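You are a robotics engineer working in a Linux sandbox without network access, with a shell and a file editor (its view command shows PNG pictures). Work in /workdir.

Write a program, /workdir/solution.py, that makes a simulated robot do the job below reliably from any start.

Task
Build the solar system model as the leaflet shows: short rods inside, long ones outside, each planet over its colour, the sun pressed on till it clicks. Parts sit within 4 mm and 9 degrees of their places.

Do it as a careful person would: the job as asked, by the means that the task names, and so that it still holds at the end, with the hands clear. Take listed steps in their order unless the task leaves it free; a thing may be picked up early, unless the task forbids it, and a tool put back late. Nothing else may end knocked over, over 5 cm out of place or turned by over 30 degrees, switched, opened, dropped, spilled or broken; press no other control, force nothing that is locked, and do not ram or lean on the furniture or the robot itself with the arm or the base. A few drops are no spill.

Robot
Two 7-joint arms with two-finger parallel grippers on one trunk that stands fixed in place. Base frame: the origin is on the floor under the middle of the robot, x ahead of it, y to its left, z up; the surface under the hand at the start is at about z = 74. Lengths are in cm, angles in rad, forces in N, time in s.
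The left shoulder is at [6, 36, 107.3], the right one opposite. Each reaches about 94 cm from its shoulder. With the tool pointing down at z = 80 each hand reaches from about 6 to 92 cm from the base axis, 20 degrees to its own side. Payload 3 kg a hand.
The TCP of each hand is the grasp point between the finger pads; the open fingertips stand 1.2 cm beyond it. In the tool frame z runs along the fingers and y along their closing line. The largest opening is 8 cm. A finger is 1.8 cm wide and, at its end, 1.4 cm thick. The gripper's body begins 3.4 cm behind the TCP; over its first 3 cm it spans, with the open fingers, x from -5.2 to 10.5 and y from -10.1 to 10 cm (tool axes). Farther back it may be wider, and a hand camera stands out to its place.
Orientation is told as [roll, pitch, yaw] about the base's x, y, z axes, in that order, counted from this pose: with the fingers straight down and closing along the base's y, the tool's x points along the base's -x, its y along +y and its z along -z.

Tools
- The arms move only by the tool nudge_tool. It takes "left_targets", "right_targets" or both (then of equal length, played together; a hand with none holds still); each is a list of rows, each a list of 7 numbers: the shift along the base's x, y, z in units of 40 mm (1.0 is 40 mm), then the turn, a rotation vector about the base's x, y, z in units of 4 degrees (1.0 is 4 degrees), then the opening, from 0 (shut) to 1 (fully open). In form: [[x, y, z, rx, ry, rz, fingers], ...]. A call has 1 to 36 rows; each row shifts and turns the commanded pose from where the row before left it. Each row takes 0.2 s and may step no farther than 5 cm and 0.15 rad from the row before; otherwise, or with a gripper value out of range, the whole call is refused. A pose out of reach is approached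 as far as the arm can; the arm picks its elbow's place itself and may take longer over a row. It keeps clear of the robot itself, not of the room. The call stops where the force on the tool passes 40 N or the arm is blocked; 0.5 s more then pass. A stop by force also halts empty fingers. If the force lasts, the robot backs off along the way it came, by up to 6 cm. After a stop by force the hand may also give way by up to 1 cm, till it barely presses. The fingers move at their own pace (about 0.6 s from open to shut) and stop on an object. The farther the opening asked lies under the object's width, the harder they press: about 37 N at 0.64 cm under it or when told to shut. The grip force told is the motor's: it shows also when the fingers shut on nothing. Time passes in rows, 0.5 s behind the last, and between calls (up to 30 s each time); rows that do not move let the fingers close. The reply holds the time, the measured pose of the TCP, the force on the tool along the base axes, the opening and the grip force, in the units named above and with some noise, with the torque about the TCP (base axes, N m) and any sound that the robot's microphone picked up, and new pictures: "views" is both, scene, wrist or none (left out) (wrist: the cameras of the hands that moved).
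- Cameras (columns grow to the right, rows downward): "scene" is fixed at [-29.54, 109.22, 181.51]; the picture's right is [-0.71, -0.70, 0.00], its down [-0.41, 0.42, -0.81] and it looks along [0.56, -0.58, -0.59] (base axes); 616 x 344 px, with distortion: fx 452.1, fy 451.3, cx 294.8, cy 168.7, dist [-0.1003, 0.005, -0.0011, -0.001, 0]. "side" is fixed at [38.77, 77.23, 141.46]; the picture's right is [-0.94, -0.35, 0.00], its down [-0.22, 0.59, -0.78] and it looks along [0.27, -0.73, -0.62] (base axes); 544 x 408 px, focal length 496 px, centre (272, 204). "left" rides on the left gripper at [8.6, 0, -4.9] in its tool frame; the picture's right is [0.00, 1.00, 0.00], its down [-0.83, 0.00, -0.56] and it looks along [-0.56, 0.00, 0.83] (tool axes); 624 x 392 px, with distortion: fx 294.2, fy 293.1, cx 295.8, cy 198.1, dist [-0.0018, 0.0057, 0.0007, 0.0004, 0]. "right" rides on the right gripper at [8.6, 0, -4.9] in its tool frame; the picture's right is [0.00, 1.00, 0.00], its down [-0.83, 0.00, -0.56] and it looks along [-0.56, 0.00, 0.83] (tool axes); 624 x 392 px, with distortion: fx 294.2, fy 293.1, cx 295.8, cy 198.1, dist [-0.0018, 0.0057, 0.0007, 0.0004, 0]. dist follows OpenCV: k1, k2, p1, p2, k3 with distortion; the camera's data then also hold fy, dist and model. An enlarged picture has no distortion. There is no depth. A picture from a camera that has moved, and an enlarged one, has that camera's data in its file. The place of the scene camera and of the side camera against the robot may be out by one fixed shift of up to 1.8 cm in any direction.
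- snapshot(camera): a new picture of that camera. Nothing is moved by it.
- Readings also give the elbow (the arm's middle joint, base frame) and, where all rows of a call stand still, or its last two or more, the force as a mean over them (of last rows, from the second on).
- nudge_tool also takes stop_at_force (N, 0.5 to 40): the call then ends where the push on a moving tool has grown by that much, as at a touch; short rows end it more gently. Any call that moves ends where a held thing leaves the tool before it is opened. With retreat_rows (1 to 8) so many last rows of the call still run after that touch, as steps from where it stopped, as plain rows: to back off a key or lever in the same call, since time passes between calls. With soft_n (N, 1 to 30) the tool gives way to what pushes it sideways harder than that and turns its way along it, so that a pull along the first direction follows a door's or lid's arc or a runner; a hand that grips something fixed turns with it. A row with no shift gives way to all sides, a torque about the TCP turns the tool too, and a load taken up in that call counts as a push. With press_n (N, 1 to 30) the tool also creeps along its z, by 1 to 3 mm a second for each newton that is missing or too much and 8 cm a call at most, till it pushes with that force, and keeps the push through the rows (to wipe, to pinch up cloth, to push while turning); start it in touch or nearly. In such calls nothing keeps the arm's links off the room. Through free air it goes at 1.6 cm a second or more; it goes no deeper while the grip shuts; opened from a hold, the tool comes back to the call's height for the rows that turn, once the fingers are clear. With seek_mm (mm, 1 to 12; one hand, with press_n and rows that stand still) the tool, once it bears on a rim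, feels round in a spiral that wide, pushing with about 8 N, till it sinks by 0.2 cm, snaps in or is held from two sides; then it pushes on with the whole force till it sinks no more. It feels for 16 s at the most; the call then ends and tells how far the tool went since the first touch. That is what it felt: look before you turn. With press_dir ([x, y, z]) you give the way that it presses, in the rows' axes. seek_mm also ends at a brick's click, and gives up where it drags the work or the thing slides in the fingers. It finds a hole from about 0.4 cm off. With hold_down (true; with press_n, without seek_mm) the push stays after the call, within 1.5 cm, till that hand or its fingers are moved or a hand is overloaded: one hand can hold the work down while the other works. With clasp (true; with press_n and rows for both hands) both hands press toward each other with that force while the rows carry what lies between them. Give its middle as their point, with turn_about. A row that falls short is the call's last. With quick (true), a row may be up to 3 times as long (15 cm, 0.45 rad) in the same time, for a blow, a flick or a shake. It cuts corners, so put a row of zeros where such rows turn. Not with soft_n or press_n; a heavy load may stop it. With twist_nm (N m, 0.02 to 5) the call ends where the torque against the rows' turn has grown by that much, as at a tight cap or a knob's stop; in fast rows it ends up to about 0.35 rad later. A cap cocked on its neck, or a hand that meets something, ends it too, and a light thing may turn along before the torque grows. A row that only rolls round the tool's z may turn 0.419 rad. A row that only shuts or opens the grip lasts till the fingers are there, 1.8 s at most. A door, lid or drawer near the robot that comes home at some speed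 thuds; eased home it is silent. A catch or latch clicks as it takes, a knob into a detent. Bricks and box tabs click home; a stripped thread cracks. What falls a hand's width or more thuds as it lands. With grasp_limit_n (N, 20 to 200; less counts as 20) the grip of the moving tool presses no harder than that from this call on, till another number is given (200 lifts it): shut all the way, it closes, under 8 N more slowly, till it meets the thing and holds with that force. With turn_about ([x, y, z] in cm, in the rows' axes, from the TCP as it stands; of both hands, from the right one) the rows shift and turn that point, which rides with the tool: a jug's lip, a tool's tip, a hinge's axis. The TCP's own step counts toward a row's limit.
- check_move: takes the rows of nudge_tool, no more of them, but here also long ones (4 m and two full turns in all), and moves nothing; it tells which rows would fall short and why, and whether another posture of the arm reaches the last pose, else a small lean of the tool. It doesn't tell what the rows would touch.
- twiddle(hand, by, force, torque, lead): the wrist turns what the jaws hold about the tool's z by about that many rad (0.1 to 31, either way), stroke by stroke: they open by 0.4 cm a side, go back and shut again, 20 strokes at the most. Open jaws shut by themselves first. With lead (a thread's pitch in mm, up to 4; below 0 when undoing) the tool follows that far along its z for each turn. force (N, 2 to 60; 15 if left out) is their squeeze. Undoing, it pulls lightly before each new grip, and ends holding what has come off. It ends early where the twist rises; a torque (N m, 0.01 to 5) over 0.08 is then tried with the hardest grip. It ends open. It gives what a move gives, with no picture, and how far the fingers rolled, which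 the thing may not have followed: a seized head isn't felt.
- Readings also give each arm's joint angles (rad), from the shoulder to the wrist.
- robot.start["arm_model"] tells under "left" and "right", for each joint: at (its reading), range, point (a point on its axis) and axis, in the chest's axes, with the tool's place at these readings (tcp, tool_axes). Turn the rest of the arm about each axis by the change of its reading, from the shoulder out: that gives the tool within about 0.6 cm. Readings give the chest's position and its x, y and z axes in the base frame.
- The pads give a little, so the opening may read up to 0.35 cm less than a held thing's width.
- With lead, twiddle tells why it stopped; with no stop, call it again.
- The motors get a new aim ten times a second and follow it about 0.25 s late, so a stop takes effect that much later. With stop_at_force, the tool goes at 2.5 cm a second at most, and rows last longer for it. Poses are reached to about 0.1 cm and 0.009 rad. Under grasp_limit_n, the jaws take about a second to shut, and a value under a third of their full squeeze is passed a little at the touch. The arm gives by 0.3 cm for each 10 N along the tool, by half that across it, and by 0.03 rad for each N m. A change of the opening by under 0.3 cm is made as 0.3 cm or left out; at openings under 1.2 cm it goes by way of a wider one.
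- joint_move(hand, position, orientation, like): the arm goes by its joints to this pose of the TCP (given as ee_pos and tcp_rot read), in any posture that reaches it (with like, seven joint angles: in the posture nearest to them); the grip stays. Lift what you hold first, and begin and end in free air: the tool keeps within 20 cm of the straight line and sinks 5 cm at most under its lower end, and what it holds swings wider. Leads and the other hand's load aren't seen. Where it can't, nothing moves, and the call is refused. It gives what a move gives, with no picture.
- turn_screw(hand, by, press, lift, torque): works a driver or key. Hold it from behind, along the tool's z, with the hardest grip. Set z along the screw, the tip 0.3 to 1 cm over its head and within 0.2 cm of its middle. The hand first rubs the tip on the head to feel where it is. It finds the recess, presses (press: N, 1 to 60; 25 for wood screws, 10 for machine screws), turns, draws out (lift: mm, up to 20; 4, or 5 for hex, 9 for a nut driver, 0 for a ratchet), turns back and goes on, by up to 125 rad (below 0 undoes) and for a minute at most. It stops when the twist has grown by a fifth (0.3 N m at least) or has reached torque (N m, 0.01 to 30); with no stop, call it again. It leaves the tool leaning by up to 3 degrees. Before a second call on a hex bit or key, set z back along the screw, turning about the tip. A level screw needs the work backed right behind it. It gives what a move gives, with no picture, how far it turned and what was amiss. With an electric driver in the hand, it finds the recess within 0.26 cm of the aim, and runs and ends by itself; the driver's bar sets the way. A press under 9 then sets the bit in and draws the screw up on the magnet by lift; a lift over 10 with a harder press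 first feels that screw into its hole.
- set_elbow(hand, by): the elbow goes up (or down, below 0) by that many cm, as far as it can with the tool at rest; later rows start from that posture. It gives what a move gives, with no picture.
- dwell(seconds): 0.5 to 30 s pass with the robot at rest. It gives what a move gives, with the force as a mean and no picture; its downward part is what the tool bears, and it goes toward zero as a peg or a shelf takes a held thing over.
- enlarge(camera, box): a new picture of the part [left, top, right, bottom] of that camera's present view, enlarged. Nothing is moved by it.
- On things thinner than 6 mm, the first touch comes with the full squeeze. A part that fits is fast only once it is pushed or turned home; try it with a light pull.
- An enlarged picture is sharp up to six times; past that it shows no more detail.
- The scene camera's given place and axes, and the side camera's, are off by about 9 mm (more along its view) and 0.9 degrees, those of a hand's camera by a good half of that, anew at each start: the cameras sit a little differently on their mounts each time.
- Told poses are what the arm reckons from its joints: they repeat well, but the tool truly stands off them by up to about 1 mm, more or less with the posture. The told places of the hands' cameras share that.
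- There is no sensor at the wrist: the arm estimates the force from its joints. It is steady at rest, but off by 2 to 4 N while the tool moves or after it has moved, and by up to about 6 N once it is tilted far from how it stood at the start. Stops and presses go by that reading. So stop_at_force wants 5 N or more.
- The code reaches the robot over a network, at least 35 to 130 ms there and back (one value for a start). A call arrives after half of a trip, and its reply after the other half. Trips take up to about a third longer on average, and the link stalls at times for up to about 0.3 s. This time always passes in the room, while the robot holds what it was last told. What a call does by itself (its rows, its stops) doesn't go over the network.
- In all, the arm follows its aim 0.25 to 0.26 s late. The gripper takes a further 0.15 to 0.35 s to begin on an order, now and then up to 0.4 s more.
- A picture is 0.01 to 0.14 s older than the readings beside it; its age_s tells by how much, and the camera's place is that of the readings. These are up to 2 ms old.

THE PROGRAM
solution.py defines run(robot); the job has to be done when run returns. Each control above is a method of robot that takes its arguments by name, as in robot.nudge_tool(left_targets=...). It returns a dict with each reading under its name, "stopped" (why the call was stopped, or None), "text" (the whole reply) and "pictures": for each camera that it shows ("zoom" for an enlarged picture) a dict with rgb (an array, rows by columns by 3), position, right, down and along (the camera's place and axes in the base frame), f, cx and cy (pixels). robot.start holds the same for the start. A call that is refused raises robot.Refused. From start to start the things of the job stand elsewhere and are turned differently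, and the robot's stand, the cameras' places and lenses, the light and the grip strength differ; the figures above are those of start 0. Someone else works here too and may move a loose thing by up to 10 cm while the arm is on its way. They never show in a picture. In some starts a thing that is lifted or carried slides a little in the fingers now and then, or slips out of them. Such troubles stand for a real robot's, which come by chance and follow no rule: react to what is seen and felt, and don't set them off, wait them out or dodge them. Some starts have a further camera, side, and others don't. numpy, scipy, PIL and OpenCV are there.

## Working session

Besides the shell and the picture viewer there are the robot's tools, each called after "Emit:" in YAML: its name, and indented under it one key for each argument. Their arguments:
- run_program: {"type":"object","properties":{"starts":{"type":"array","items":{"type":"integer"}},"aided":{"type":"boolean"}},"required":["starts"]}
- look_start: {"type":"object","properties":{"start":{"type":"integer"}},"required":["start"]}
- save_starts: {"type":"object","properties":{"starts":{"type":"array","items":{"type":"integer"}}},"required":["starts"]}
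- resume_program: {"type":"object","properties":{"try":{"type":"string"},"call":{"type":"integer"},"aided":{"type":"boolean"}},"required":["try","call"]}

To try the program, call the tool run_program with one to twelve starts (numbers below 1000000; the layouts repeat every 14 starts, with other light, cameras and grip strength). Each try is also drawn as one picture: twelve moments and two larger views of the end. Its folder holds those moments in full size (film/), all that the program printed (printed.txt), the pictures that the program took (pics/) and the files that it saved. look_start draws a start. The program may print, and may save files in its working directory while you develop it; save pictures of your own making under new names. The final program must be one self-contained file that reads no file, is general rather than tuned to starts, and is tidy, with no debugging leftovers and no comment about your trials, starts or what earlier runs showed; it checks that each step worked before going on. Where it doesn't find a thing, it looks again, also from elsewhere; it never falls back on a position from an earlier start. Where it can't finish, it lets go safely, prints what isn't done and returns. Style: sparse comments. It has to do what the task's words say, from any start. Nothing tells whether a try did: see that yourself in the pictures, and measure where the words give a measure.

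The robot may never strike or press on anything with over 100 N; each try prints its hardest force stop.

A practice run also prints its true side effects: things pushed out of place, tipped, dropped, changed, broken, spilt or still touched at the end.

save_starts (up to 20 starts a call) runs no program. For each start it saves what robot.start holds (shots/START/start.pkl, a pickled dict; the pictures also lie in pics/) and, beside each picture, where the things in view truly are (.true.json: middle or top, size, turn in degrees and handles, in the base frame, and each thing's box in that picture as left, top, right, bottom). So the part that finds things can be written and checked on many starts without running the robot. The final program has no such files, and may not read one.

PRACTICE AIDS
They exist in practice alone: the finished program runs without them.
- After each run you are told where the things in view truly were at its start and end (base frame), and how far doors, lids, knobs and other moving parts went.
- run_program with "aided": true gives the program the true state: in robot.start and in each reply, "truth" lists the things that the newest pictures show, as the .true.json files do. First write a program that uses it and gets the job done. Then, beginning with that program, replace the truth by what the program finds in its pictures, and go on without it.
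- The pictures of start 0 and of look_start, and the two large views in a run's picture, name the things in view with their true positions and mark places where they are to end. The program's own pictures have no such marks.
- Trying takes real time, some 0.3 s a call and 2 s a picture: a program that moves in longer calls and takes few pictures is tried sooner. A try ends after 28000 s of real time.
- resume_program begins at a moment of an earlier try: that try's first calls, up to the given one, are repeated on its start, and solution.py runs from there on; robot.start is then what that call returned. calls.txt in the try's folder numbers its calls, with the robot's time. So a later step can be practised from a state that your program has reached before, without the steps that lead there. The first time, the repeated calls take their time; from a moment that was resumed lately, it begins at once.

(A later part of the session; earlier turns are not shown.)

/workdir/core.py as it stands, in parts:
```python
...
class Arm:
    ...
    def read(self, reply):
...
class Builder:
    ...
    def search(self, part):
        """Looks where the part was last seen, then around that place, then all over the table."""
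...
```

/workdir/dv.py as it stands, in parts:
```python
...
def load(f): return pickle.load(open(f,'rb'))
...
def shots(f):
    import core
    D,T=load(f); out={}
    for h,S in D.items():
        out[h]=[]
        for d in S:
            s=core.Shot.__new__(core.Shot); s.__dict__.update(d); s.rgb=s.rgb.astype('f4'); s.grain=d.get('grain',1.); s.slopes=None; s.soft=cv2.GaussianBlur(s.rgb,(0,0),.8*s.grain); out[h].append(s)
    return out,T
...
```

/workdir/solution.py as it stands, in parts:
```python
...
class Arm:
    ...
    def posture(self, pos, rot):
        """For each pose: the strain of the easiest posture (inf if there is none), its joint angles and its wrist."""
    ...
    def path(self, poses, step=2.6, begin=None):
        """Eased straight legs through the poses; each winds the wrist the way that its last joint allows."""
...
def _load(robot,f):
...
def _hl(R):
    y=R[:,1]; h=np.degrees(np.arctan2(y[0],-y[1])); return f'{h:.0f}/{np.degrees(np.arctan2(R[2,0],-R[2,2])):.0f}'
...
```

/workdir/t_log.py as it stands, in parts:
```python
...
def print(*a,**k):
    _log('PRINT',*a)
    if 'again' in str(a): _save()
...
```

```bash
cd /workdir && cat > /tmp/sl.py <<'EOF'
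import glob,re,numpy as np,json
rows=[]
for f in sorted(glob.glob('/workdir/runs/0[23]*_start*/log.txt')):
    L=open(f).read().split('\n'); plan=''
    for i,l in enumerate(L):
        if ' PLAN ' in l: plan=l
        m=re.search(r'TRUTH (.*) held (\[.*?\]) tilt (\d+) believed (\d+)',l)
        if m and i+1<len(L) and 'measure_ball' in L[i+1]:
            d=np.array(json.loads(m[2])); mm=re.search(r'(\[[-\d., ]+\]) ([\d.]+)$',L[i+1]); e=np.array(json.loads(mm[1]))
            hl=re.findall(r'(-?\d+)/(-?\d+)',plan)
            rows.append((f.split('/')[3],m[1],d,e,float(mm[2]),m[3],m[4],hl[-1] if hl else None))
print(len(rows))
for r in rows:
    if np.linalg.norm(r[2])>.3 or np.linalg.norm(r[3])>.2:
        h=np.radians(float(r[7][0])); R=np.array([[np.cos(h),np.sin(h),0],[-np.sin(h),np.cos(h),0],[0,0,1]])
        print(r[0],r[1],'true',(R@r[2]).round(2),'meas',(R@r[3]).round(2),r[4],'tilt',r[5],r[6],r[7])
EOF
python3 /tmp/sl.py; python3 dv.py 035_start58 179,182,185,188,198,201 3 0.5; python3 - <<'EOF'
import pickle
S=pickle.load(open('/workdir/runs/035_start58/shots.pkl','rb'))
print([d['n'] for s,d in S if 170<d['n']<226])
EOF
```

```text
312
021_start0 Venus true [0.06 0.18 0.37] meas [-0.06 -0.06  0.2 ] 0.16 tilt 2 0 ('150', '-15')
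021_start0 Venus true [0.06 0.19 0.36] meas [-0.05 -0.06  0.2 ] 0.16 tilt 2 0 ('150', '-15')
021_start0 Venus true [0.06 0.18 0.36] meas [-0.05 -0.05  0.21] 0.15 tilt 2 0 ('150', '-15')
021_start0 Venus true [0.06 0.19 0.36] meas [-0.05 -0.06  0.2 ] 0.15 tilt 2 0 ('150', '-15')
021_start0 Venus true [0.06 0.19 0.36] meas [-0.06 -0.04  0.2 ] 0.14 tilt 2 0 ('150', '-15')
021_start0 Venus true [0.06 0.19 0.36] meas [-0.05 -0.05  0.21] 0.16 tilt 2 0 ('150', '-15')
021_start1 Mercury true [ 0.02 -0.07  0.68] meas [-0.09  0.    0.45] 0.81 tilt 22 0 ('0', '20')
021_start1 Venus true [0.16 0.09 0.07] meas [ 0.19  0.41 -0.68] 0.0 tilt 1 0 ('150', '-15')
021_start1 Venus true [0.17 0.07 0.07] meas [ 0.29 -0.05  0.07] 0.0 tilt 1 0 ('150', '-15')
021_start1 Venus true [0.17 0.07 0.07] meas [ 0.17  0.23 -0.58] 0.0 tilt 1 0 ('150', '-15')
021_start1 Venus true [0.16 0.08 0.05] meas [ 0.12 -0.06 -0.4 ] 0.0 tilt 1 0 ('150', '-15')
021_start7 Mercury true [0.04 0.12 0.45] meas [-0.09 -0.04  0.27] 0.67 tilt 13 0 ('0', '15')
022_start0 Mercury true [ 0.18 -0.16  0.51] meas [-0.15 -0.01  0.13] 0.76 tilt 14 0 ('0', '20')
022_start0 Mercury true [ 0.25 -0.04  0.34] meas [ 0.02 -0.01  0.02] 0.9 tilt 12 12 ('15', '20')
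022_start0 Mars true [-0.11 -0.09  0.15] meas [-0.17 -0.02 -0.23] 0.85 tilt 0 0 ('53', '25')
022_start7 Mars true [ 0.31 -0.01 -0.71] meas [ 0.15 -0.01 -0.28] 0.6 tilt 6 0 ('15', '60')
022_start7 Mars true [ 0.13 -0.08 -0.4 ] meas [ 0.15  0.04 -0.29] 0.64 tilt 3 0 ('23', '60')
024_start16 Saturn true [ 0.1  -0.03  0.01] meas [-0.14 -0.06 -0.28] 0.68 tilt 4 0 ('-30', '20')
024_start16 Saturn true [0.28 0.05 0.28] meas [ 0.04 -0.05 -0.03] 0.74 tilt 1 0 ('-30', '20')
024_start16 Saturn true [ 0.21 -0.04  0.4 ] meas [-0.16  0.05  0.18] 0.6 tilt 0 0 ('-38', '15')
024_start17 Venus true [-0.04  0.04  0.06] meas [-0.18  0.01 -0.17] 0.81 tilt 0 0 ('-38', '15')
024_start17 Earth true [-0.08 -0.01  0.1 ] meas [-0.19  0.04 -0.23] 0.8 tilt 1 0 ('-105', '25')
024_start17 Mars true [0.   0.04 0.2 ] meas [-0.26  0.04 -0.17] 0.82 tilt 5 0 ('15', '20')
024_start17 Mars true [ 0.22 -0.06  0.4 ] meas [ 0.15 -0.03  0.23] 0.82 tilt 4 0 ('14', '20')
024_start17 Mars true [0.04 0.05 0.38] meas [-0.07  0.06  0.11] 0.82 tilt 2 0 ('24', '21')
024_start17 Mars true [ 0.14 -0.06  0.32] meas [ 0.01 -0.01  0.01] 0.85 tilt 2 0 ('24', '21')
024_start18 Mars true [0.17 0.02 0.49] meas [0.16 0.01 0.36] 0.83 tilt 1 0 ('-128', '15')
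024_start18 Saturn true [ 0.02 -0.09  0.09] meas [-0.19  0.02  0.15] 0.72 tilt 1 0 ('-15', '25')
024_start19 Earth true [ 0.03 -0.02  0.12] meas [-0.2  -0.03 -0.24] 0.85 tilt 1 0 ('-112', '20')
024_start19 Jupiter true [0.46 0.02 0.14] meas [0.29 0.02 0.12] 0.73 tilt 2 1 ('-128', '-5')
024_start22 Venus true [-0.13  0.01  0.14] meas [-0.23 -0.02 -0.18] 0.8 tilt 0 0 ('90', '20')
024_start22 Mars true [-0.09 -0.05  0.05] meas [-0.2  -0.02 -0.17] 0.86 tilt 1 0 ('15', '20')
027_start30 Jupiter true [-0.01 -0.06  0.14] meas [0.12 0.01 0.2 ] 0.92 tilt 0 0 ('15', '25')
027_start30 Saturn true [0.01 0.   0.1 ] meas [-0.46  0.01 -0.06] 0.7 tilt 1 0 ('-30', '20')
027_start30 Saturn true [ 0.49 -0.02  0.28] meas [ 0.27 -0.01  0.16] 0.72 tilt 5 0 ('-30', '20')
027_start5 Mercury true [0.1  0.02 0.2 ] meas [-0.55 -0.04 -0.48] 0.66 tilt 5 0 ('0', '20')
027_start5 Mercury true [0.58 0.01 0.7 ] meas [ 0.01 -0.02  0.  ] 0.79 tilt 4 0 ('0', '20')
028_start31 Mercury true [0.17 0.01 0.27] meas [-0.01  0.    0.04] 0.66 tilt 2 0 ('0', '20')
028_start31 Jupiter true [-0.01  0.01  0.18] meas [ 0.07 -0.    0.19] 0.95 tilt 0 0 ('-23', '30')
028_start33 Mars true [ 0.1  -0.13  0.07] meas [-0.01  0.02 -0.38] 0.28 tilt 6 10 ('172', '-40')
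028_start33 Jupiter true [-0.09  0.11 -0.01] meas [ 0.16  0.04 -0.4 ] 0.8 tilt 65 62 ('-45', '55')
028_start33 Jupiter true [0.02 0.01 0.11] meas [ 0.14 -0.    0.2 ] 0.94 tilt 1 0 ('-23', '30')
028_start34 Jupiter true [ 0.02 -0.03  0.25] meas [0.17 0.01 0.33] 0.96 tilt 0 0 ('15', '30')
028_start36 Earth true [0.2  0.08 0.24] meas [ 0.04  0.05 -0.12] 0.88 tilt 3 0 ('-82', '25')
028_start36 Earth true [0.09 0.06 0.32] meas [-0.01 -0.05  0.01] 0.89 tilt 2 0 ('-82', '25')
028_start40 Mercury true [0.12 0.06 0.38] meas [-0.02  0.    0.08] 0.76 tilt 10 1 ('0', '20')
028_start40 Mercury true [ 0.17 -0.01  0.29] meas [ 0.   -0.01 -0.01] 0.66 tilt 3 0 ('0', '20')
028_start40 Venus true [0.07 0.03 0.29] meas [-0.02  0.    0.08] 0.89 tilt 1 0 ('98', '20')
028_start40 Jupiter true [0.09 0.02 0.15] meas [ 0.06  0.03 -0.23] 0.85 tilt 0 0 ('15', '25')
028_start40 Jupiter true [0.04 0.07 0.32] meas [ 0.1  -0.08  0.29] 0.87 tilt 5 0 ('15', '25')
028_start40 Uranus true [ 0.06 -0.05  0.57] meas [-0.08 -0.    0.4 ] 0.93 tilt 19 0 ('90', '25')
030_start39 Mercury true [-0.05 -0.04  0.38] meas [0.03 0.01 0.29] 0.8 tilt 9 0 ('7', '15')
030_start39 Jupiter true [ 0.06 -0.12  0.29] meas [0.17 0.04 0.21] 0.94 tilt 3 0 ('-23', '30')
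033_start41 Mars true [0.13 0.03 0.23] meas [ 0.16 -0.02  0.19] 0.92 tilt 48 0 ('15', '20')
033_start41 Mars true [-0.15  0.04  0.22] meas [-0.08  0.    0.23] 0.89 tilt 12 11 ('15', '65')
033_start41 Jupiter true [ 0.1  -0.04  0.13] meas [ 0.16 -0.01  0.21] 0.91 tilt 0 0 ('15', '25')
033_start41 Saturn true [-0.01  0.01 -0.01] meas [-0.07 -0.07  0.49] 0.46 tilt 1 0 ('-38', '5')
033_start43 Mercury true [ 0.   -0.03  0.41] meas [-0.06  0.    0.31] 0.75 tilt 14 0 ('0', '15')
033_start44 Mercury true [ 0.02 -0.03  0.37] meas [-0.04  0.01  0.19] 0.82 tilt 6 0 ('0', '20')
033_start45 Jupiter true [-0.01  0.03  0.04] meas [0.01 0.02 0.29] 0.79 tilt 0 0 ('38', '40')
033_start47 Earth true [-0.08 -0.07 -0.16] meas [-0.04 -0.16 -0.17] 0.72 tilt 58 80 ('-120', '15')
033_start49 Jupiter true [-0.03 -0.04 -0.64] meas [ 0.08 -0.02 -0.44] 0.98 tilt 4 0 ('-30', '35')
[174, 182, 183, 185, 186, 188, 189, 198, 201, 204, 211, 216, 219, 222, 225]
```

```bash
cd /workdir && echo 60; sed -n '/SURVEY/,/#200\]/p' runs/035_start60/log.txt | cut -c1-170 | head -60; echo 53; grep -n "" runs/035_start53/log.txt | sed -n '/#19[0-9]\]/,/#24[3-9]\]/p' | cut -c1-250 | head -16; echo 51; grep -B8 -A6 "do not get down" runs/035_start51/log.txt | cut -c1-170; echo 56;  grep -B8 -A3 "fell short\|UNWIND" runs/035_start56/log.txt | cut -c1-220
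```

```text
60
[85s #50] SURVEY [78.6, 11.04, 76.39, 0.0] ['[-0.02, -0.03, -0.04]', '[0.02, 0.03, 0.04]'] 14 []
[93s #55]     measure_ball the sun [-0.02, -0.1, -0.07] 0.98
[93s #55]     axis_of None
[93s #56] PLAN the sun [86.17, -27.86, 77.29] tilt 0 right pin None [78.6, 11.04, 83.89] -23/25 23/25 early 0.00 cost 5.8
[97s #59]     measure_ball the sun [-0.98, -0.65, 0.03] 0.02
[97s #59] PRINT the sun is not where it was; trying again
[100s #62]     loose_poses [(np.float64(0.77), '[88.4, -20.76, 77.34]', '[0.0, 0.0, 1.0]'), (np.float64(0.63), '[88.0, -21.56, 79.09]', '[0.0, 0.0, 1.0]')]
[103s #65]     measure_ball the sun [-0.09, -0.09, -0.09] 0.98
[103s #65]     axis_of None
[103s #65]   SEARCH the sun [88.31, -20.86, 77.29] [0.0, 0.0, 1.0]
[103s #66] PLAN the sun [88.31, -20.86, 77.29] tilt 0 right pin None [78.6, 11.04, 83.89] 0/25 23/25 early 0.00 cost 4.6
[107s #69]     measure_ball the sun [0.05, 0.04, -0.0] 0.96
[107s #69]     axis_of None
[116s #74]   took 5.58 [-0.0, 0.0, 0.28] [0.42, 0.0, -0.91]
[121s #77]     measure_ball the sun [-0.05, -0.02, -0.03] 0.98
[121s #77]     roll_of 1.5 0.30
[121s #77]     axis_of None
[121s #77]   held [-0.06, -0.01, 0.28] [0.42, 0.0, -0.91]
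[121s #78]     fit_base [78.59, 11.08, 76.38, 0.0] 0.80
[121s #78]   sight [-0.03, 0.01, -0.04]
[127s #81]     call right [78.63, 11.06, 86.91] [-0.2, 0.6, -1.4] 5.58 stopped in row 9 (right hand): the force on the tool changed by as much as was a
[133s #85]     call right [78.76, 11.11, 86.91] [0.7, 0.9, -1.2] 5.58 stopped in row 9 (right hand): the force on the tool changed by as much as was a
[140s #90]     call right [78.6, 11.21, 86.9] [0.2, 2.3, 0.3] 5.58 stopped in row 9 (right hand): the force on the tool changed by as much as was a
[145s #93]     call right [78.38, 11.04, 86.91] [-0.1, 2.1, 0.3] 5.58 stopped in row 9 (right hand): the force on the tool changed by as much as was a
[150s #96]     call right [78.54, 10.93, 86.9] [-1.0, 2.0, -0.5] 5.55 stopped in row 9 (right hand): the force on the tool changed by as much as was a
[157s #101]     call right [78.93, 11.15, 86.89] [-1.3, 0.4, 0.5] 5.55 stopped in row 9 (right hand): the force on the tool changed by as much as was a
[162s #104]     call right [78.76, 11.26, 86.9] [-1.0, 1.3, -0.4] 5.55 stopped in row 9 (right hand): the force on the tool changed by as much as was a
[167s #107]     call right [78.46, 11.39, 86.91] [-0.7, 0.2, 0.6] 5.55 stopped in row 9 (right hand): the force on the tool changed by as much as was a
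[174s #112]     call right [78.24, 11.25, 86.92] [-0.2, 0.9, 0.4] 5.55 stopped in row 9 (right hand): the force on the tool changed by as much as was a
[180s #116]     call right [78.27, 10.93, 86.91] [1.1, 1.3, 1.0] 5.55 stopped in row 9 (right hand): the force on the tool changed by as much as was a
[184s #119]     call right [78.49, 10.77, 86.92] [0.8, 0.7, -0.7] 5.55 stopped in row 9 (right hand): the force on the tool changed by as much as was a
[189s #122]     call right [78.77, 10.8, 86.91] [-1.0, 1.6, -0.7] 5.55 stopped in row 9 (right hand): the force on the tool changed by as much as was a
[192s #124] PRINT the sun does not go down; trying again
[204s #129]     measure_ball the sun [0.08, -0.2, 0.14] 0.96
[204s #129]   examine [-0.06, -0.01, 0.28] [0.26, -0.49, -0.83] True
[209s #132] PLAN the sun [69.6, 5.53, 96.05] tilt 83 right pin None [78.6, 11.04, 83.89] -90/-65 -38/17 early 0.00 cost 5.4
[214s #135]     measure_ball the sun [-0.03, -0.0, 0.04] 0.94
[214s #135]     roll_of 5.2 0.27
[214s #135]     axis_of None
[214s #135]   held [-0.07, -0.01, 0.23] [0.26, -0.49, -0.83]
[214s #136]     fit_base [78.62, 11.02, 76.4, -0.0] 0.77
[214s #136]   sight [-0.0, -0.05, -0.02]
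[221s #140]     call right [78.55, 10.96, 86.64] [-0.3, 1.5, -1.1] 5.55 stopped in row 10 (right hand): the force on the tool changed by as much as was 
[226s #143]     call right [78.63, 10.92, 86.6] [-0.8, 2.0, -0.6] 5.55 stopped in row 9 (right hand): the force on the tool changed by as much as was a
[233s #147]     call right [78.53, 10.95, 85.57] [1.4, -1.0, 0.3] 5.55 
[245s #157]     call right [78.53, 11.0, 84.83] [-1.7, -1.7, 21.1] 5.55 heard: snap
[250s #161]     measure_ball the sun [0.39, 0.37, 0.02] 0.91
[250s #161]     axis_of None
[250s #161]   seated the sun [0.39, 0.38, 0.0] 0 
[265s #164] PLAN a short rod [68.68, 32.12, 77.34] tilt 0 left socket 5 [69.06, 17.11, 77.89] 75/20 15/20 early 0.15 cost 15.0
[270s #167]     measure_rod [-0.09, 0.1, 0.0] tilt 0.0 0.69
[279s #172]   took 0.7 [-0.71, 0.01, 2.15] [0.34, -0.0, -0.94]
[283s #175]     fit_base [78.78, 11.27, 76.47, 0.03] 0.12
[295s #180]     fit_base [79.04, 11.45, 76.39, 0.01] 0.69
[295s #180] PRINT the base has moved; trying again
[310s #183] PLAN a short rod [62.2, 60.11, 94.78] tilt 5 left socket 3 [73.74, 4.42, 77.89] 25/25 14/20 early 0.15 cost 10.9
[317s #186]     fit_base [78.96, 11.38, 76.31, 0.01] 0.73
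[317s #186]   sight [-0.03, -0.05, -0.03]
[323s #189]     call left [73.62, 4.33, 81.51] [0.7, -0.6, 1.2] 0.7 
[327s #192]     measure_rod [0.0, -0.01, 0.0] tilt 0.0 0.86
53
95:[308s #190]     check left hand would fall short: row 3, 4, 5, 10, 11, 12, 13, 14, 15, 16, 17, 18, 19, 20, 21, 22, 23, 24, 25, 26, 27, 28, 29, 30, 31, 32, 33 (row 3: joint 6, 7 at its end (1 is at the shoulder); short by 1.1 cm and 0.017 rad; anot
96:[308s #191]     check left hand would fall short: row 3, 4, 5, 6, 7, 8, 9, 10, 11, 12, 13, 14, 15, 16, 17, 18, 19, 20, 21, 22, 23, 24, 25, 26, 27, 28, 29, 30, 31, 32 (row 3: joint 6, 7 at its end (1 is at the shoulder); short by 1.1 cm and 0.017 r
97:[310s #193]     check left hand would fall short: row 2, 3, 4, 5, 6, 7, 8, 9, 10 (row 2: joint 6, 7 at its end (1 is at the shoulder); short by 0.5 cm and 0.052 rad; another posture of the arm reaches the last pose)
98:[310s #194]     check left hand would fall short: row 8, 9, 10, 11, 12, 13, 14, 15, 16, 17, 18, 19, 20, 21, 22, 23, 24, 25, 26, 27, 28, 29, 30, 31, 32, 33 (row 8: joint 5, 6 at its end (1 is at the shoulder); short by 0.8 cm and 0.244 rad; another
99:[310s #195]     check left hand would fall short: row 3, 4, 5, 7, 8, 9, 10, 11, 12, 13, 14 (row 3: joint 6, 7 at its end (1 is at the shoulder); short by 2.2 cm and 0.017 rad; another posture of the arm reaches the last pose)
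100:[310s #196]     check left hand would fall short: row 4, 5, 6, 7, 8, 9, 10, 11 (row 4: joint 6, 7 at its end (1 is at the shoulder); short by 0.8 cm and 0.087 rad; another posture of the arm reaches the last pose)
101:[310s #197]     check left hand would fall short: row 9, 10, 11, 12, 13, 14, 15, 16, 17, 18, 19, 20, 21, 22, 23, 24, 25, 26, 27, 28, 29, 30, 31, 32, 33 (row 9: joint 5, 6 at its end (1 is at the shoulder); short by 0.4 cm and 0.07 rad; another po
102:[310s #198]     check left hand would fall short: row 5, 6, 8, 9, 10, 11, 12, 13, 14, 15 (row 5: joint 6, 7 at its end (1 is at the shoulder); short by 3.1 cm and 0.017 rad; another posture of the arm reaches the last pose)
103:[312s #200]     check left hand would fall short: row 1, 18, 22, 25 (row 1: joint 6, 7 at its end (1 is at the shoulder); short by 2.2 cm and 0.017 rad; another posture of the arm reaches the last pose)
104:[312s #201]     check left hand would fall short: row 1, 9, 11, 13, 15, 16, 17, 18, 19, 20, 21, 22, 23, 24, 25, 26 (row 1: joint 6, 7 at its end (1 is at the shoulder); short by 2.2 cm and 0.017 rad; another posture of the arm reaches the last po
105:[312s #202]     check left hand would fall short: row 1, 2, 3, 4, 5, 6, 7, 8, 9, 10, 11, 12, 13, 14, 15, 16, 17, 18, 19, 20, 21, 22, 23, 24, 25, 26, 27, 28, 29, 30, 31, 32, 33 (row 1: joint 6, 7 at its end (1 is at the shoulder); short by 2.2 cm 
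106:[312s #203]     check left hand would fall short: row 15, 18, 20, 22, 24, 26 (row 15: joint 5, 6 at its end (1 is at the shoulder); short by 1.3 cm and 0.122 rad; another posture of the arm reaches the last pose)
107:[312s #204]     check left hand would fall short: row 10, 12, 14, 15, 16, 17, 18, 19, 20, 21, 22, 23, 24, 25, 26, 27 (row 10: joint 5, 6 at its end (1 is at the shoulder); short by 0.9 cm and 0.122 rad; another posture of the arm reaches the last
108:[312s #205]     check left hand would fall short: row 3, 4, 5, 6, 7, 8, 9, 10, 11, 12, 13, 14, 15, 16, 17, 18, 19, 20, 21, 22, 23, 24, 25, 26, 27, 28, 29, 30, 31, 32 (row 3: joint 6, 7 at its end (1 is at the shoulder); short by 0.9 cm and 0.017 
109:[313s #206] PRINT no camera gets to see [59. 38. 75.]; trying again
110:[313s #207]     check left hand would fall short: row 1, 2, 3, 4, 5, 6, 7, 8, 9, 10, 11, 12 (row 1: joint 6, 7 at its end (1 is at the shoulder); short by 0.3 cm and 0.052 rad; another posture of the arm reaches the last pose)
51
[733s #411]     measure_ball Jupiter [0.06, 0.07, -0.0] 0.95
[733s #411]     axis_of 2.1 vs 2.1
[733s #411]   seated Jupiter [0.07, 0.07, 0.0] 0 
[745s #416]     measure_ball Saturn [0.16, 0.09, 0.0] 0.97
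[745s #416]     axis_of 0.3 vs 0.3
[745s #417] PLAN Saturn [59.47, -49.07, 75.72] tilt 0 right rod 5 [68.98, -2.89, 85.32] -38/20 -30/20 early 0.15 cost 13.8
[758s #421]     measure_ball Saturn [-0.01, -0.03, -0.0] 0.95
[758s #421]     axis_of 0.2 vs 0.2
[768s #427] PRINT the fingers do not get down to Saturn; trying again
[773s #430]     measure_ball Saturn [0.04, -0.08, -0.0] 0.98
[773s #430]     axis_of 0.2 vs 0.2
[773s #431] PLAN Saturn [59.5, -49.17, 75.72] tilt 0 right rod 5 [68.98, -2.89, 85.32] 0/20 -23/20 early 0.15 cost 15.4
[781s #434]     measure_ball Saturn [-0.06, 0.08, 0.0] 0.94
[781s #434]     axis_of 0.1 vs 0.1
[790s #439]   took 5.54 [0.16, 0.0, -0.15] [0.34, 0.0, -0.94]
56
[157s #96]     measure_ball the sun [0.04, 0.0, 0.11] 0.99
[157s #96]     axis_of None
[157s #96]   seated the sun [-0.0, 0.01, 0.0] 0 
[157s #97] PLAN a short rod [68.57, 27.15, 77.3] tilt 0 right socket 1 [83.25, 1.75, 77.85] 38/45 75/45 early 0.15 cost 7.7
[167s #100]     measure_rod [0.18, 0.3, 0.0] tilt 0.0 0.53
[177s #105]   took 0.63 [-1.38, 0.01, 1.67] [0.7, -0.0, -0.71]
[191s #110]     fit_base [78.54, 6.16, 76.37, 0.0] 0.81
[191s #110]   sight [0.01, 0.07, 0.02]
[195s #112] PRINT the right hand fell short; trying again
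[213s #119]     measure_rod [-1.26, -0.0, -0.95] tilt 2.4 0.85
[213s #119]   examine [-2.82, 0.01, 2.22] [0.73, -0.0, -0.68] True
[219s #122] PLAN a short rod [67.6, 2.97, 93.2] tilt 27 right socket 1 [83.25, 1.75, 77.85] -0/20 75/47 early 0.15 cost 11.2
--
[415s #238]     check left hand would fall short: row 7, 8, 9, 10, 11, 12, 13, 14, 15, 16, 17, 18, 19, 20, 21, 22, 23, 24, 25, 26, 27, 28, 29, 30, 31, 32, 33, 34 (row 7: joint 5, 6 at its end (1 is at the shoulder); shor
[415s #238] PLAN Venus [72.85, 25.45, 75.8] tilt 0 left rod 1 [83.25, 1.75, 81.85] 150/-15 150/-15 early 1.05 cost 20.4
[415s #239]     check left hand would fall short: row 11, 13, 14, 15, 16, 17, 18, 19, 20, 21, 22, 23, 24 (row 11: joint 5, 6 at its end (1 is at the shoulder); short by 0.3 cm and 0.122 rad; another posture of the arm re
[415s #240]     check left hand would fall short: row 4, 5, 6, 7, 8, 9, 10, 11, 12, 13, 14, 15, 16, 17, 18, 19, 20, 21, 22, 23, 24, 25, 26, 27, 28, 29, 30, 31, 32, 33 (row 4: joint 5, 6 at its end (1 is at the shoulder);
[415s #241]     check left hand would fall short: row 15, 17, 19, 21, 22, 23, 24, 25, 27, 28 (row 15: joint 5, 6 at its end (1 is at the shoulder); short by 0.2 cm and 0.07 rad; another posture of the arm reaches the las
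[415s #242]     check left hand would fall short: row 14, 15, 16, 17, 18, 19, 20, 21, 22, 23, 24, 25 (row 14: joint 5, 6 at its end (1 is at the shoulder); short by 0.5 cm and 0.122 rad; another posture of the arm reache
[415s #243]     check left hand would fall short: row 5, 6, 7, 8, 9, 10, 11, 12, 13, 14, 15, 16, 17, 18, 19, 20, 21, 22, 23, 24, 25, 26, 27, 28, 29, 30, 31, 32 (row 5: joint 5, 6 at its end (1 is at the shoulder); short 
[415s #244]     check left hand would fall short: row 15, 16, 17, 18, 19, 20, 21, 22, 23, 24, 25, 26, 27, 28, 29, 30, 31 (row 15: joint 5, 6 at its end (1 is at the shoulder); short by 0.2 cm and 0.07 rad; another postur
[430s #246]   UNWIND left
[437s #249]     measure_ball Venus [-0.02, -0.01, 0.08] 0.92
[437s #249]     axis_of None
[448s #256]   took 2.71 [0.03, 0.0, 0.35] [-0.26, 0.0, -0.97]
--
[474s #276]     check left hand would fall short: row 5, 6, 7, 8, 9, 10, 11, 12, 13, 14, 15, 16, 17, 18, 19, 20, 21, 22, 23, 24, 25, 26, 27, 28, 29, 30, 31 (row 5: joint 5, 6 at its end (1 is at the shoulder); short by 0
[474s #276] PLAN Earth [76.63, 42.54, 75.95] tilt 0 left rod 2 [77.85, 13.64, 81.85] -172/15 -120/15 early 0.15 cost 10.8
[474s #277]     check left hand would fall short: row 5, 6, 7, 8, 9, 10, 11, 12, 13, 14, 15, 16, 17, 18, 19, 20, 21, 22, 23, 24, 25, 26, 27, 28, 29 (row 5: joint 5, 6 at its end (1 is at the shoulder); short by 0.3 cm an
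[474s #278]     check left hand would fall short: row 3, 4, 5, 6, 7, 8, 9, 10, 11, 12, 13, 14, 15, 16, 17, 18, 19, 20, 21, 22, 23, 24, 25, 26, 27, 28, 29, 30, 31, 32, 33 (row 3: joint 5, 6 at its end (1 is at the shoulde
[474s #279]     check left hand would fall short: row 8, 9, 10, 11, 12, 13, 14, 15, 16, 17, 18, 19, 20, 21, 22, 23, 24, 25, 26, 27, 28, 29, 30, 31, 32, 33 (row 8: joint 5, 6 at its end (1 is at the shoulder); short by 0.
[474s #280]     check left hand would fall short: row 8, 9, 10, 11, 12, 13, 14, 15, 16, 17, 18, 19, 20, 21, 22, 23, 24, 25, 26, 27, 28, 29, 30, 31, 32, 33 (row 8: joint 5, 6 at its end (1 is at the shoulder); short by 0.
[474s #281]     check left hand would fall short: row 5, 6, 7, 8, 9, 10, 11, 12, 13, 14, 15, 16, 17, 18, 19, 20, 21, 22, 23, 24, 25, 26, 27, 28, 29, 30, 31, 32, 33 (row 5: joint 5, 6 at its end (1 is at the shoulder); sh
[474s #282]     check left hand would fall short: row 8, 9, 10, 11, 12, 13, 14, 15, 16, 17, 18, 19, 20, 21, 22, 23, 24, 25, 26, 27, 28, 29, 30, 31 (row 8: joint 5, 6 at its end (1 is at the shoulder); short by 0.1 cm and
[483s #284]   UNWIND left
[491s #287]     measure_ball Earth [-0.03, 0.02, 0.06] 0.98
[491s #287]     axis_of None
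[500s #292]   took 3.04 [0.01, 0.0, 0.32] [0.26, 0.0, -0.97]
```

```bash
cd /workdir && grep -n "" runs/035_start53/log.txt | sed -n '80,96p;108,175p' | cut -c1-330 | awk '{ if ($0 ~ /check/) { sub(/row [0-9, ]+\(/,"("); print substr($0,1,190) } else print substr($0,1,150) }' | uniq -f2 | head -70; sed -n '186,210p' runs/035_start53/calls.txt | cut -c1-200
```

```text
80:[305s #173]     check left hand would fall short: (row 2: joint 6, 7 at its end (1 is at the shoulder); short by 2.3 cm and 0.017 rad; another posture of the arm reaches the last pose)
82:[305s #175]     check left hand would fall short: (row 2: joint 6, 7 at its end (1 is at the shoulder); short by 1.3 cm and 0.017 rad; another posture of the arm reaches the last pose)
85:[306s #179]     check left hand would fall short: (row 2: joint 6, 7 at its end (1 is at the shoulder); short by 0.4 cm and 0.052 rad; another posture of the arm reaches the last pose)
86:[306s #180]     check left hand would fall short: (row 8: joint 5, 6 at its end (1 is at the shoulder); short by 0.8 cm and 0.244 rad; another posture of the arm reaches the last pose)
87:[306s #181]     check left hand would fall short: (row 2: joint 6, 7 at its end (1 is at the shoulder); short by 1.1 cm and 0.0 rad; another posture of the arm reaches the last pose)
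88:[306s #182]     check left hand would fall short: (row 4: joint 6, 7 at its end (1 is at the shoulder); short by 0.8 cm and 0.105 rad; another posture of the arm reaches the last pose)
89:[306s #183]     check left hand would fall short: (row 9: joint 5, 6 at its end (1 is at the shoulder); short by 0.4 cm and 0.07 rad; another posture of the arm reaches the last pose)
90:[306s #184]     check left hand would fall short: (row 4: joint 6, 7 at its end (1 is at the shoulder); short by 0.8 cm and 0.0 rad; another posture of the arm reaches the last pose)
91:[308s #186]     check left hand would fall short: (row 1: joint 6, 7 at its end (1 is at the shoulder); short by 1.3 cm and 0.017 rad; another posture of the arm reaches the last pose)
94:[308s #189]     check left hand would fall short: (row 3: joint 6, 7 at its end (1 is at the shoulder); short by 1.1 cm and 0.017 rad; another posture of the arm reaches the last pose)
108:[312s #205]     check left hand would fall short: (row 3: joint 6, 7 at its end (1 is at the shoulder); short by 0.9 cm and 0.017 rad; another posture of the arm reaches the last pose)
109:[313s #206] PRINT no camera gets to see [59. 38. 75.]; trying again
110:[313s #207]     check left hand would fall short: (row 1: joint 6, 7 at its end (1 is at the shoulder); short by 0.3 cm and 0.052 rad; another posture of the arm reaches the last pose)
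111:[313s #208]     check left hand would fall short: (row 7: joint 5, 6 at its end (1 is at the shoulder); short by 0.6 cm and 0.192 rad; another posture of the arm reaches the last pose)
112:[313s #209]     check left hand would fall short: (row 2: joint 6, 7 at its end (1 is at the shoulder); short by 2.2 cm and 0.017 rad; another posture of the arm reaches the last pose)
113:[313s #210]     check left hand would fall short: (row 3: joint 6, 7 at its end (1 is at the shoulder); short by 0.9 cm and 0.105 rad; another posture of the arm reaches the last pose)
114:[313s #211]     check left hand would fall short: (row 9: joint 5, 6 at its end (1 is at the shoulder); short by 1.0 cm and 0.244 rad; another posture of the arm reaches the last pose)
115:[313s #212]     check left hand would fall short: (row 4: joint 6, 7 at its end (1 is at the shoulder); short by 1.3 cm and 0.017 rad; another posture of the arm reaches the last pose)
116:[315s #214]     check left hand would fall short: (row 1: joint 6, 7 at its end (1 is at the shoulder); short by 1.0 cm and 0.017 rad; another posture of the arm reaches the last pose)
119:[315s #217]     check left hand would fall short: (row 18: joint 5, 6 at its end (1 is at the shoulder); short by 1.3 cm and 0.122 rad; another posture of the arm reaches the last pose)
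120:[315s #218]     check left hand would fall short: (row 11: joint 5, 6 at its end (1 is at the shoulder); short by 0.9 cm and 0.122 rad; another posture of the arm reaches the last pose)
121:[315s #219]     check left hand would fall short: (row 4: joint 6, 7 at its end (1 is at the shoulder); short by 2.1 cm and 0.0 rad; another posture of the arm reaches the last pose)
122:[317s #221]     check left hand would fall short: (row 1: joint 6, 7 at its end (1 is at the shoulder); short by 0.4 cm and 0.052 rad; another posture of the arm reaches the last pose)
123:[317s #222]     check left hand would fall short: (row 7: joint 5, 6 at its end (1 is at the shoulder); short by 0.8 cm and 0.244 rad; another posture of the arm reaches the last pose)
124:[317s #223]     check left hand would fall short: (row 2: joint 6, 7 at its end (1 is at the shoulder); short by 2.2 cm and 0.017 rad; another posture of the arm reaches the last pose)
125:[317s #224]     check left hand would fall short: (row 3: joint 6, 7 at its end (1 is at the shoulder); short by 0.8 cm and 0.105 rad; another posture of the arm reaches the last pose)
126:[317s #225]     check left hand would fall short: (row 8: joint 5, 6 at its end (1 is at the shoulder); short by 0.6 cm and 0.122 rad; another posture of the arm reaches the last pose)
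127:[317s #226]     check left hand would fall short: (row 4: joint 6, 7 at its end (1 is at the shoulder); short by 1.3 cm and 0.017 rad; another posture of the arm reaches the last pose)
128:[319s #228]     check left hand would fall short: (row 16: joint 5, 6 at its end (1 is at the shoulder); short by 1.3 cm and 0.122 rad; another posture of the arm reaches the last pose)
129:[319s #229]     check left hand would fall short: (row 9: joint 5, 6 at its end (1 is at the shoulder); short by 0.8 cm and 0.122 rad; another posture of the arm reaches the last pose)
130:[319s #230]     check left hand would fall short: (row 3: joint 6, 7 at its end (1 is at the shoulder); short by 2.9 cm and 0.017 rad; another posture of the arm reaches the last pose)
131:[319s #231]     check left hand would fall short: (row 19: joint 5, 6 at its end (1 is at the shoulder); short by 0.7 cm and 0.052 rad; another posture of the arm reaches the last pose)
132:[319s #232]     check left hand would fall short: (row 12: joint 5, 6 at its end (1 is at the shoulder); short by 0.9 cm and 0.122 rad; another posture of the arm reaches the last pose)
133:[319s #233]     check left hand would fall short: (row 5: joint 6, 7 at its end (1 is at the shoulder); short by 6.2 cm and 0.0 rad; another posture of the arm reaches the last pose)
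134:[320s #235]     check left hand would fall short: (row 1: joint 6, 7 at its end (1 is at the shoulder); short by 0.5 cm and 0.052 rad; another posture of the arm reaches the last pose)
135:[320s #236]     check left hand would fall short: (row 7: joint 5, 6 at its end (1 is at the shoulder); short by 0.8 cm and 0.244 rad; another posture of the arm reaches the last pose)
136:[320s #237]     check left hand would fall short: (row 2: joint 6, 7 at its end (1 is at the shoulder); short by 2.2 cm and 0.017 rad; another posture of the arm reaches the last pose)
137:[320s #238]     check left hand would fall short: (row 3: joint 6, 7 at its end (1 is at the shoulder); short by 0.9 cm and 0.105 rad; another posture of the arm reaches the last pose)
138:[320s #239]     check left hand would fall short: (row 8: joint 5, 6 at its end (1 is at the shoulder); short by 0.6 cm and 0.122 rad; another posture of the arm reaches the last pose)
139:[320s #240]     check left hand would fall short: (row 4: joint 6, 7 at its end (1 is at the shoulder); short by 1.3 cm and 0.017 rad; another posture of the arm reaches the last pose)
140:[330s #242]   UNWIND left
141:[336s #245]     measure_ball Mercury [0.05, 0.08, 0.0] 0.92
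142:[336s #245]     axis_of 180.0 vs 180.0
143:[336s #246] PLAN Mercury [58.84, 38.53, 75.02] tilt 180 left socket 5 [68.98, 17.1, 77.83] -150/-25 -68/65 early 0.00 cost 69.0
144:[348s #249]     measure_ball Mercury [-0.03, -0.05, -0.01] 0.91
145:[348s #249]     axis_of 175.3 vs 4.7
146:[357s #254]   took 1.98 [0.17, -0.0, 0.65] [0.49, -0.03, 0.87]
147:[357s #255]     check left hand would fall short: (row 31: joint 2, 7 at its end (1 is at the shoulder); short by 0.3 cm and 0.052 rad; another posture of the arm reaches the last pose)
148:[378s #261]     measure_ball Mercury [-0.05, -0.02, -0.02] 0.63
149:[378s #261]     roll_of 5.0 0.34
150:[378s #261]     axis_of None
151:[378s #261]   held [0.15, 0.05, 0.65] [0.49, -0.03, 0.87]
152:[378s #262]     fit_base [78.54, 10.95, 76.36, 0.0] 0.80
153:[378s #262]   sight [-0.06, -0.02, 0.0]
154:[382s #265]     call left [68.69, 17.62, 79.24] [-0.3, -2.1, 1.1] 1.96 
155:[386s #268]     measure_ball Mercury [-0.04, -0.01, -0.0] 0.82
156:[386s #268]     axis_of None
157:[386s #268]   seated Mercury [-0.04, -0.01, 0.0] 86 
158:[386s #269] PLAN Mercury [68.94, 17.09, 78.77] tilt 86 left flat None [67.53, 11.06, 76.33] -75/-15 15/60 early 0.00 cost 28.8
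159:[413s #272]     measure_ball Mercury [-0.07, 0.12, 0.01] 0.89
160:[413s #272]     axis_of None
161:[424s #279]   took 1.98 [0.1, -0.0, 0.58] [0.93, -0.16, -0.33]
162:[436s #284]     measure_ball Mercury [-0.0, -0.04, -0.07] 0.82
163:[436s #284]     roll_of 0.0 0.56
164:[436s #284]     axis_of None
165:[436s #284]   held [0.03, 0.04, 0.6] [0.93, -0.16, -0.33]
166:[436s #284]   sight [0.0, 0.0, 0.0]
167:[442s #288]     call left [67.11, 10.82, 77.9] [-0.7, -1.6, -1.0] 1.96 
168:[449s #293]     measure_ball Mercury [-0.23, -0.14, 0.09] 0.96
169:[449s #293]     axis_of None
186 308.3 s check_move
187 308.4 s check_move
188 308.6 s check_move
189 308.7 s check_move
190 308.8 s check_move
191 309.0 s check_move
192 310.0 s nudge_tool
193 310.1 s check_move
194 310.3 s check_move
195 310.4 s check_move
196 310.5 s check_move
197 310.6 s check_move
198 310.7 s check_move
199 311.7 s nudge_tool
200 311.8 s check_move
201 312.0 s check_move
202 312.1 s check_move
203 312.2 s check_move
204 312.3 s check_move
205 312.4 s check_move
206 313.4 s nudge_tool
207 313.6 s check_move
208 313.7 s check_move
209 313.8 s check_move
210 313.9 s check_move
```

```bash
cd /workdir && sed -n '66,80p' runs/035_start53/log.txt | cut -c1-200; cat > /tmp/p.py <<'EOF'
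import pickle,sys,numpy as np
sys.path.insert(0,'/workdir')
import solution as S
for run,ns in (('035_start53',(206,350,385)),('035_start60',(369,))):
    for n in ns:
        B=S._load(None,f'/workdir/runs/{run}/state{n}.pkl'); a=B.arms[0]
        print(run,n,a.pos,S._hl(a.rot),a.joints,'model',a.posture(a.pos,a.rot)[0].round(1),a.posture(a.pos,a.rot)[1].round(2))
print(a.low,a.high)
EOF
python3 /tmp/p.py
```

```text
[251s #142]     fit_base [78.5, 11.03, 76.33, 0.0] 0.82
[251s #142]   sight [-0.1, 0.05, -0.03]
[258s #145]     call left [77.93, 18.77, 81.65] [3.6, 1.6, 1.6] 0.69 
[261s #148]     measure_rod [-0.12, 0.02, 0.0] tilt 0.0 0.86
[261s #148]   seated a short rod [0.0, 0.0, 0.0] 0 
[261s #149] PLAN a short rod [68.57, 49.58, 77.28] tilt 0 left socket 0 [73.33, 11.04, 77.83] 30/20 0/20 early 0.15 cost 14.3
[271s #152]     measure_rod [-0.04, 0.04, 0.0] tilt 0.0 0.65
[280s #157]   took 0.7 [-0.71, -0.0, 2.17] [0.34, 0.0, -0.94]
[285s #160]     fit_base [78.59, 11.0, 76.35, 0.0] 0.82
[285s #160]   sight [-0.02, 0.02, -0.01]
[290s #162]     call left [73.38, 11.03, 81.48] [0.2, -0.9, 0.0] 0.7 
[297s #167]     measure_rod [-0.01, -0.01, 0.0] tilt 0.0 0.92
[297s #167]   seated a short rod [0.0, 0.0, 0.0] 0 
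[305s #172]     check left hand would fall short: row 2, 3, 23 (row 2: joint 6, 7 at its end (1 is at the shoulder); short by 2.3 cm and 0.017 rad; another posture of the arm reaches the last pose)
[305s #173]     check left hand would fall short: row 2, 3, 4, 5, 6, 7, 8, 9, 10, 11, 12, 13, 14, 15, 16, 17, 18, 19, 20, 21, 22, 23, 24, 25, 26, 27, 28, 29, 30, 31, 32, 33 (row 2: joint 6, 7 at its e
035_start53 206 [60.22 31.11 94.62] 166/-30 [-0.351  0.403  0.162  1.997 -2.227 -0.576  2.046] model [1.3] [[-1.41  0.6   1.33  2.5  -0.49  0.13  0.1 ]]
035_start53 350 [59.44 38.09 94.4 ] 179/-28 [-0.548  0.4    0.206  2.054 -2.147 -0.583  2.053] model [1.5] [[-1.58  0.65  1.34  2.52 -0.55  0.12  0.24]]
035_start53 385 [59.   37.84 97.73] 179/-31 [-0.656  0.312  0.323  2.094 -2.164 -0.565  2.084] model [2.3] [[-1.71  0.7   1.46  2.53 -0.8   0.16  0.45]]
035_start60 369 [64.67 32.24 94.62] 161/-34 [-0.44   0.531  0.276  1.805 -2.34  -0.581  2.059] model [0.7] [[-0.84  0.3   0.92  2.31  0.94  0.26 -1.1 ]]
[-2.86234 -1.72788 -2.86234  0.10472 -2.86234 -0.57596 -3.64774] [2.86234 1.72788 2.86234 3.03687 2.86234 3.12414 2.07694]
```

```bash
cd /workdir && cat dv.py; python3 dv.py 035_start60 65,69,129,135,161 3 0.6
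```

```text
import numpy as np, pickle, cv2
from scipy.spatial.transform import Rotation as Rot
from scipy.optimize import least_squares
from scipy.ndimage import map_coordinates, gaussian_filter
np.set_printoptions(precision=3,suppress=True,linewidth=150)
R0=np.diag([-1.,1,-1])
def rpy2R(r): return Rot.from_euler('xyz',r).as_matrix()@R0
def load(f): return pickle.load(open(f,'rb'))
def camRt(p):
    R=np.array([p['right'],p['down'],p['along']]).T; u,_,vt=np.linalg.svd(R); return u@vt,np.array(p['position'],float)
def proj(p,X,d=None):
    R,t=camRt(p)
    if d is not None: t=t+R@d[:3]; R=R@Rot.from_rotvec(d[3:]).as_matrix()
    c=(np.asarray(X,float)-t)@R; x=c[...,0]/c[...,2]; y=c[...,1]/c[...,2]
    if 'dist' in p:
        k1,k2,p1,p2,k3=p['dist']; r=x*x+y*y; s=1+k1*r+k2*r*r+k3*r**3
        x,y=x*s+2*p1*x*y+p2*(r+2*x*x),y*s+p1*(r+2*y*y)+2*p2*x*y
    return np.stack([p['cx']+p['f']*x,p['cy']+p.get('fy',p['f'])*y],-1)
def samp(im,uv): 
    return cv2.remap(im,uv[...,0].astype('f4'),uv[...,1].astype('f4'),cv2.INTER_LINEAR)
def shots(f):
    import core
    D,T=load(f); out={}
    for h,S in D.items():
        out[h]=[]
        for d in S:
            s=core.Shot.__new__(core.Shot); s.__dict__.update(d); s.rgb=s.rgb.astype('f4'); s.grain=d.get('grain',1.); s.slopes=None; s.soft=cv2.GaussianBlur(s.rgb,(0,0),.8*s.grain); out[h].append(s)
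    return out,T
def mont(ims,cols,f='/tmp/m.png'):
    h=max(i.shape[0] for i in ims);w=max(i.shape[1] for i in ims); W=np.zeros((h*((len(ims)+cols-1)//cols),w*cols,3),'u1')
    for k,i in enumerate(ims): W[h*(k//cols):h*(k//cols)+i.shape[0],w*(k%cols):w*(k%cols)+i.shape[1]]=np.clip(i if i.ndim==3 else i[...,None],0,255)
    cv2.imwrite(f,W[...,::-1])
class FakeRobot:
    def __init__(s,start): s.start=start
def start_shots(n):
    import core,json
    d=load(f'/workdir/shots/{n}/start.pkl'); out={}
    for h in('left','right'):
        a=core.Arm(FakeRobot(d),h); a.lens=d['pictures'][h]; p,r=core.told_pose(a.lens); a.mount=(a.rot.T@(p-a.pos),a.rot.T@r)
        out[h]=(a,core.Shot(a,a.lens))
    T={}
    for c in d['pictures']:
        for t in json.load(open(f'/workdir/shots/{n}/pics/000_{c}.true.json'))['things']: T[(t['name'],tuple(t['centre']))]=t
    return out,list(T.values())
def draw(s,curves,box=None,k=3,col=(255,0,255)):
    r,c=s.rgb.shape[:2]; x0,y0,x1,y1=box or (0,0,c,r)
    im=cv2.resize(np.clip(s.rgb[y0:y1,x0:x1],0,255).astype('u1'),None,fx=k,fy=k,interpolation=cv2.INTER_CUBIC)
    for X in curves:
        for u in (s.project(np.reshape(X,(-1,3)))-[x0,y0]+.5)*k-.5:
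            if 0<=u[0]<im.shape[1]-1 and 0<=u[1]<im.shape[0]-1: im[int(u[1]+.5),int(u[0]+.5)]=col
    return im
def logshots(run):
    import core,glob
    out=[]
    for side,d in load(glob.glob(f'/workdir/runs/{run}*/shots.pkl')[0]):
        s=core.Shot.__new__(core.Shot); s.__dict__.update(d); s.side=side; s.rgb=cv2.imdecode(s.rgb,1).astype('f4'); s.soft=cv2.GaussianBlur(s.rgb,(0,0),.8*s.grain); out.append(s)
    return out
def show(run,ns,cols=3,k=.7):
    S=[s for s in logshots(run) if s.n in ns]
    ims=[cv2.resize(s.rgb,None,fx=k*624/s.rgb.shape[1],fy=k*624/s.rgb.shape[1],interpolation=cv2.INTER_AREA) for s in S]
    for s,i in zip(S,ims): cv2.putText(i,str(s.n),(3,14),0,.5,(255,0,255),1)
    mont(ims,cols)
if __name__=='__main__':
    import sys; show(sys.argv[1],[int(a) for a in sys.argv[2].split(',')],*[t(a) for t,a in zip((int,float),sys.argv[3:])])
```

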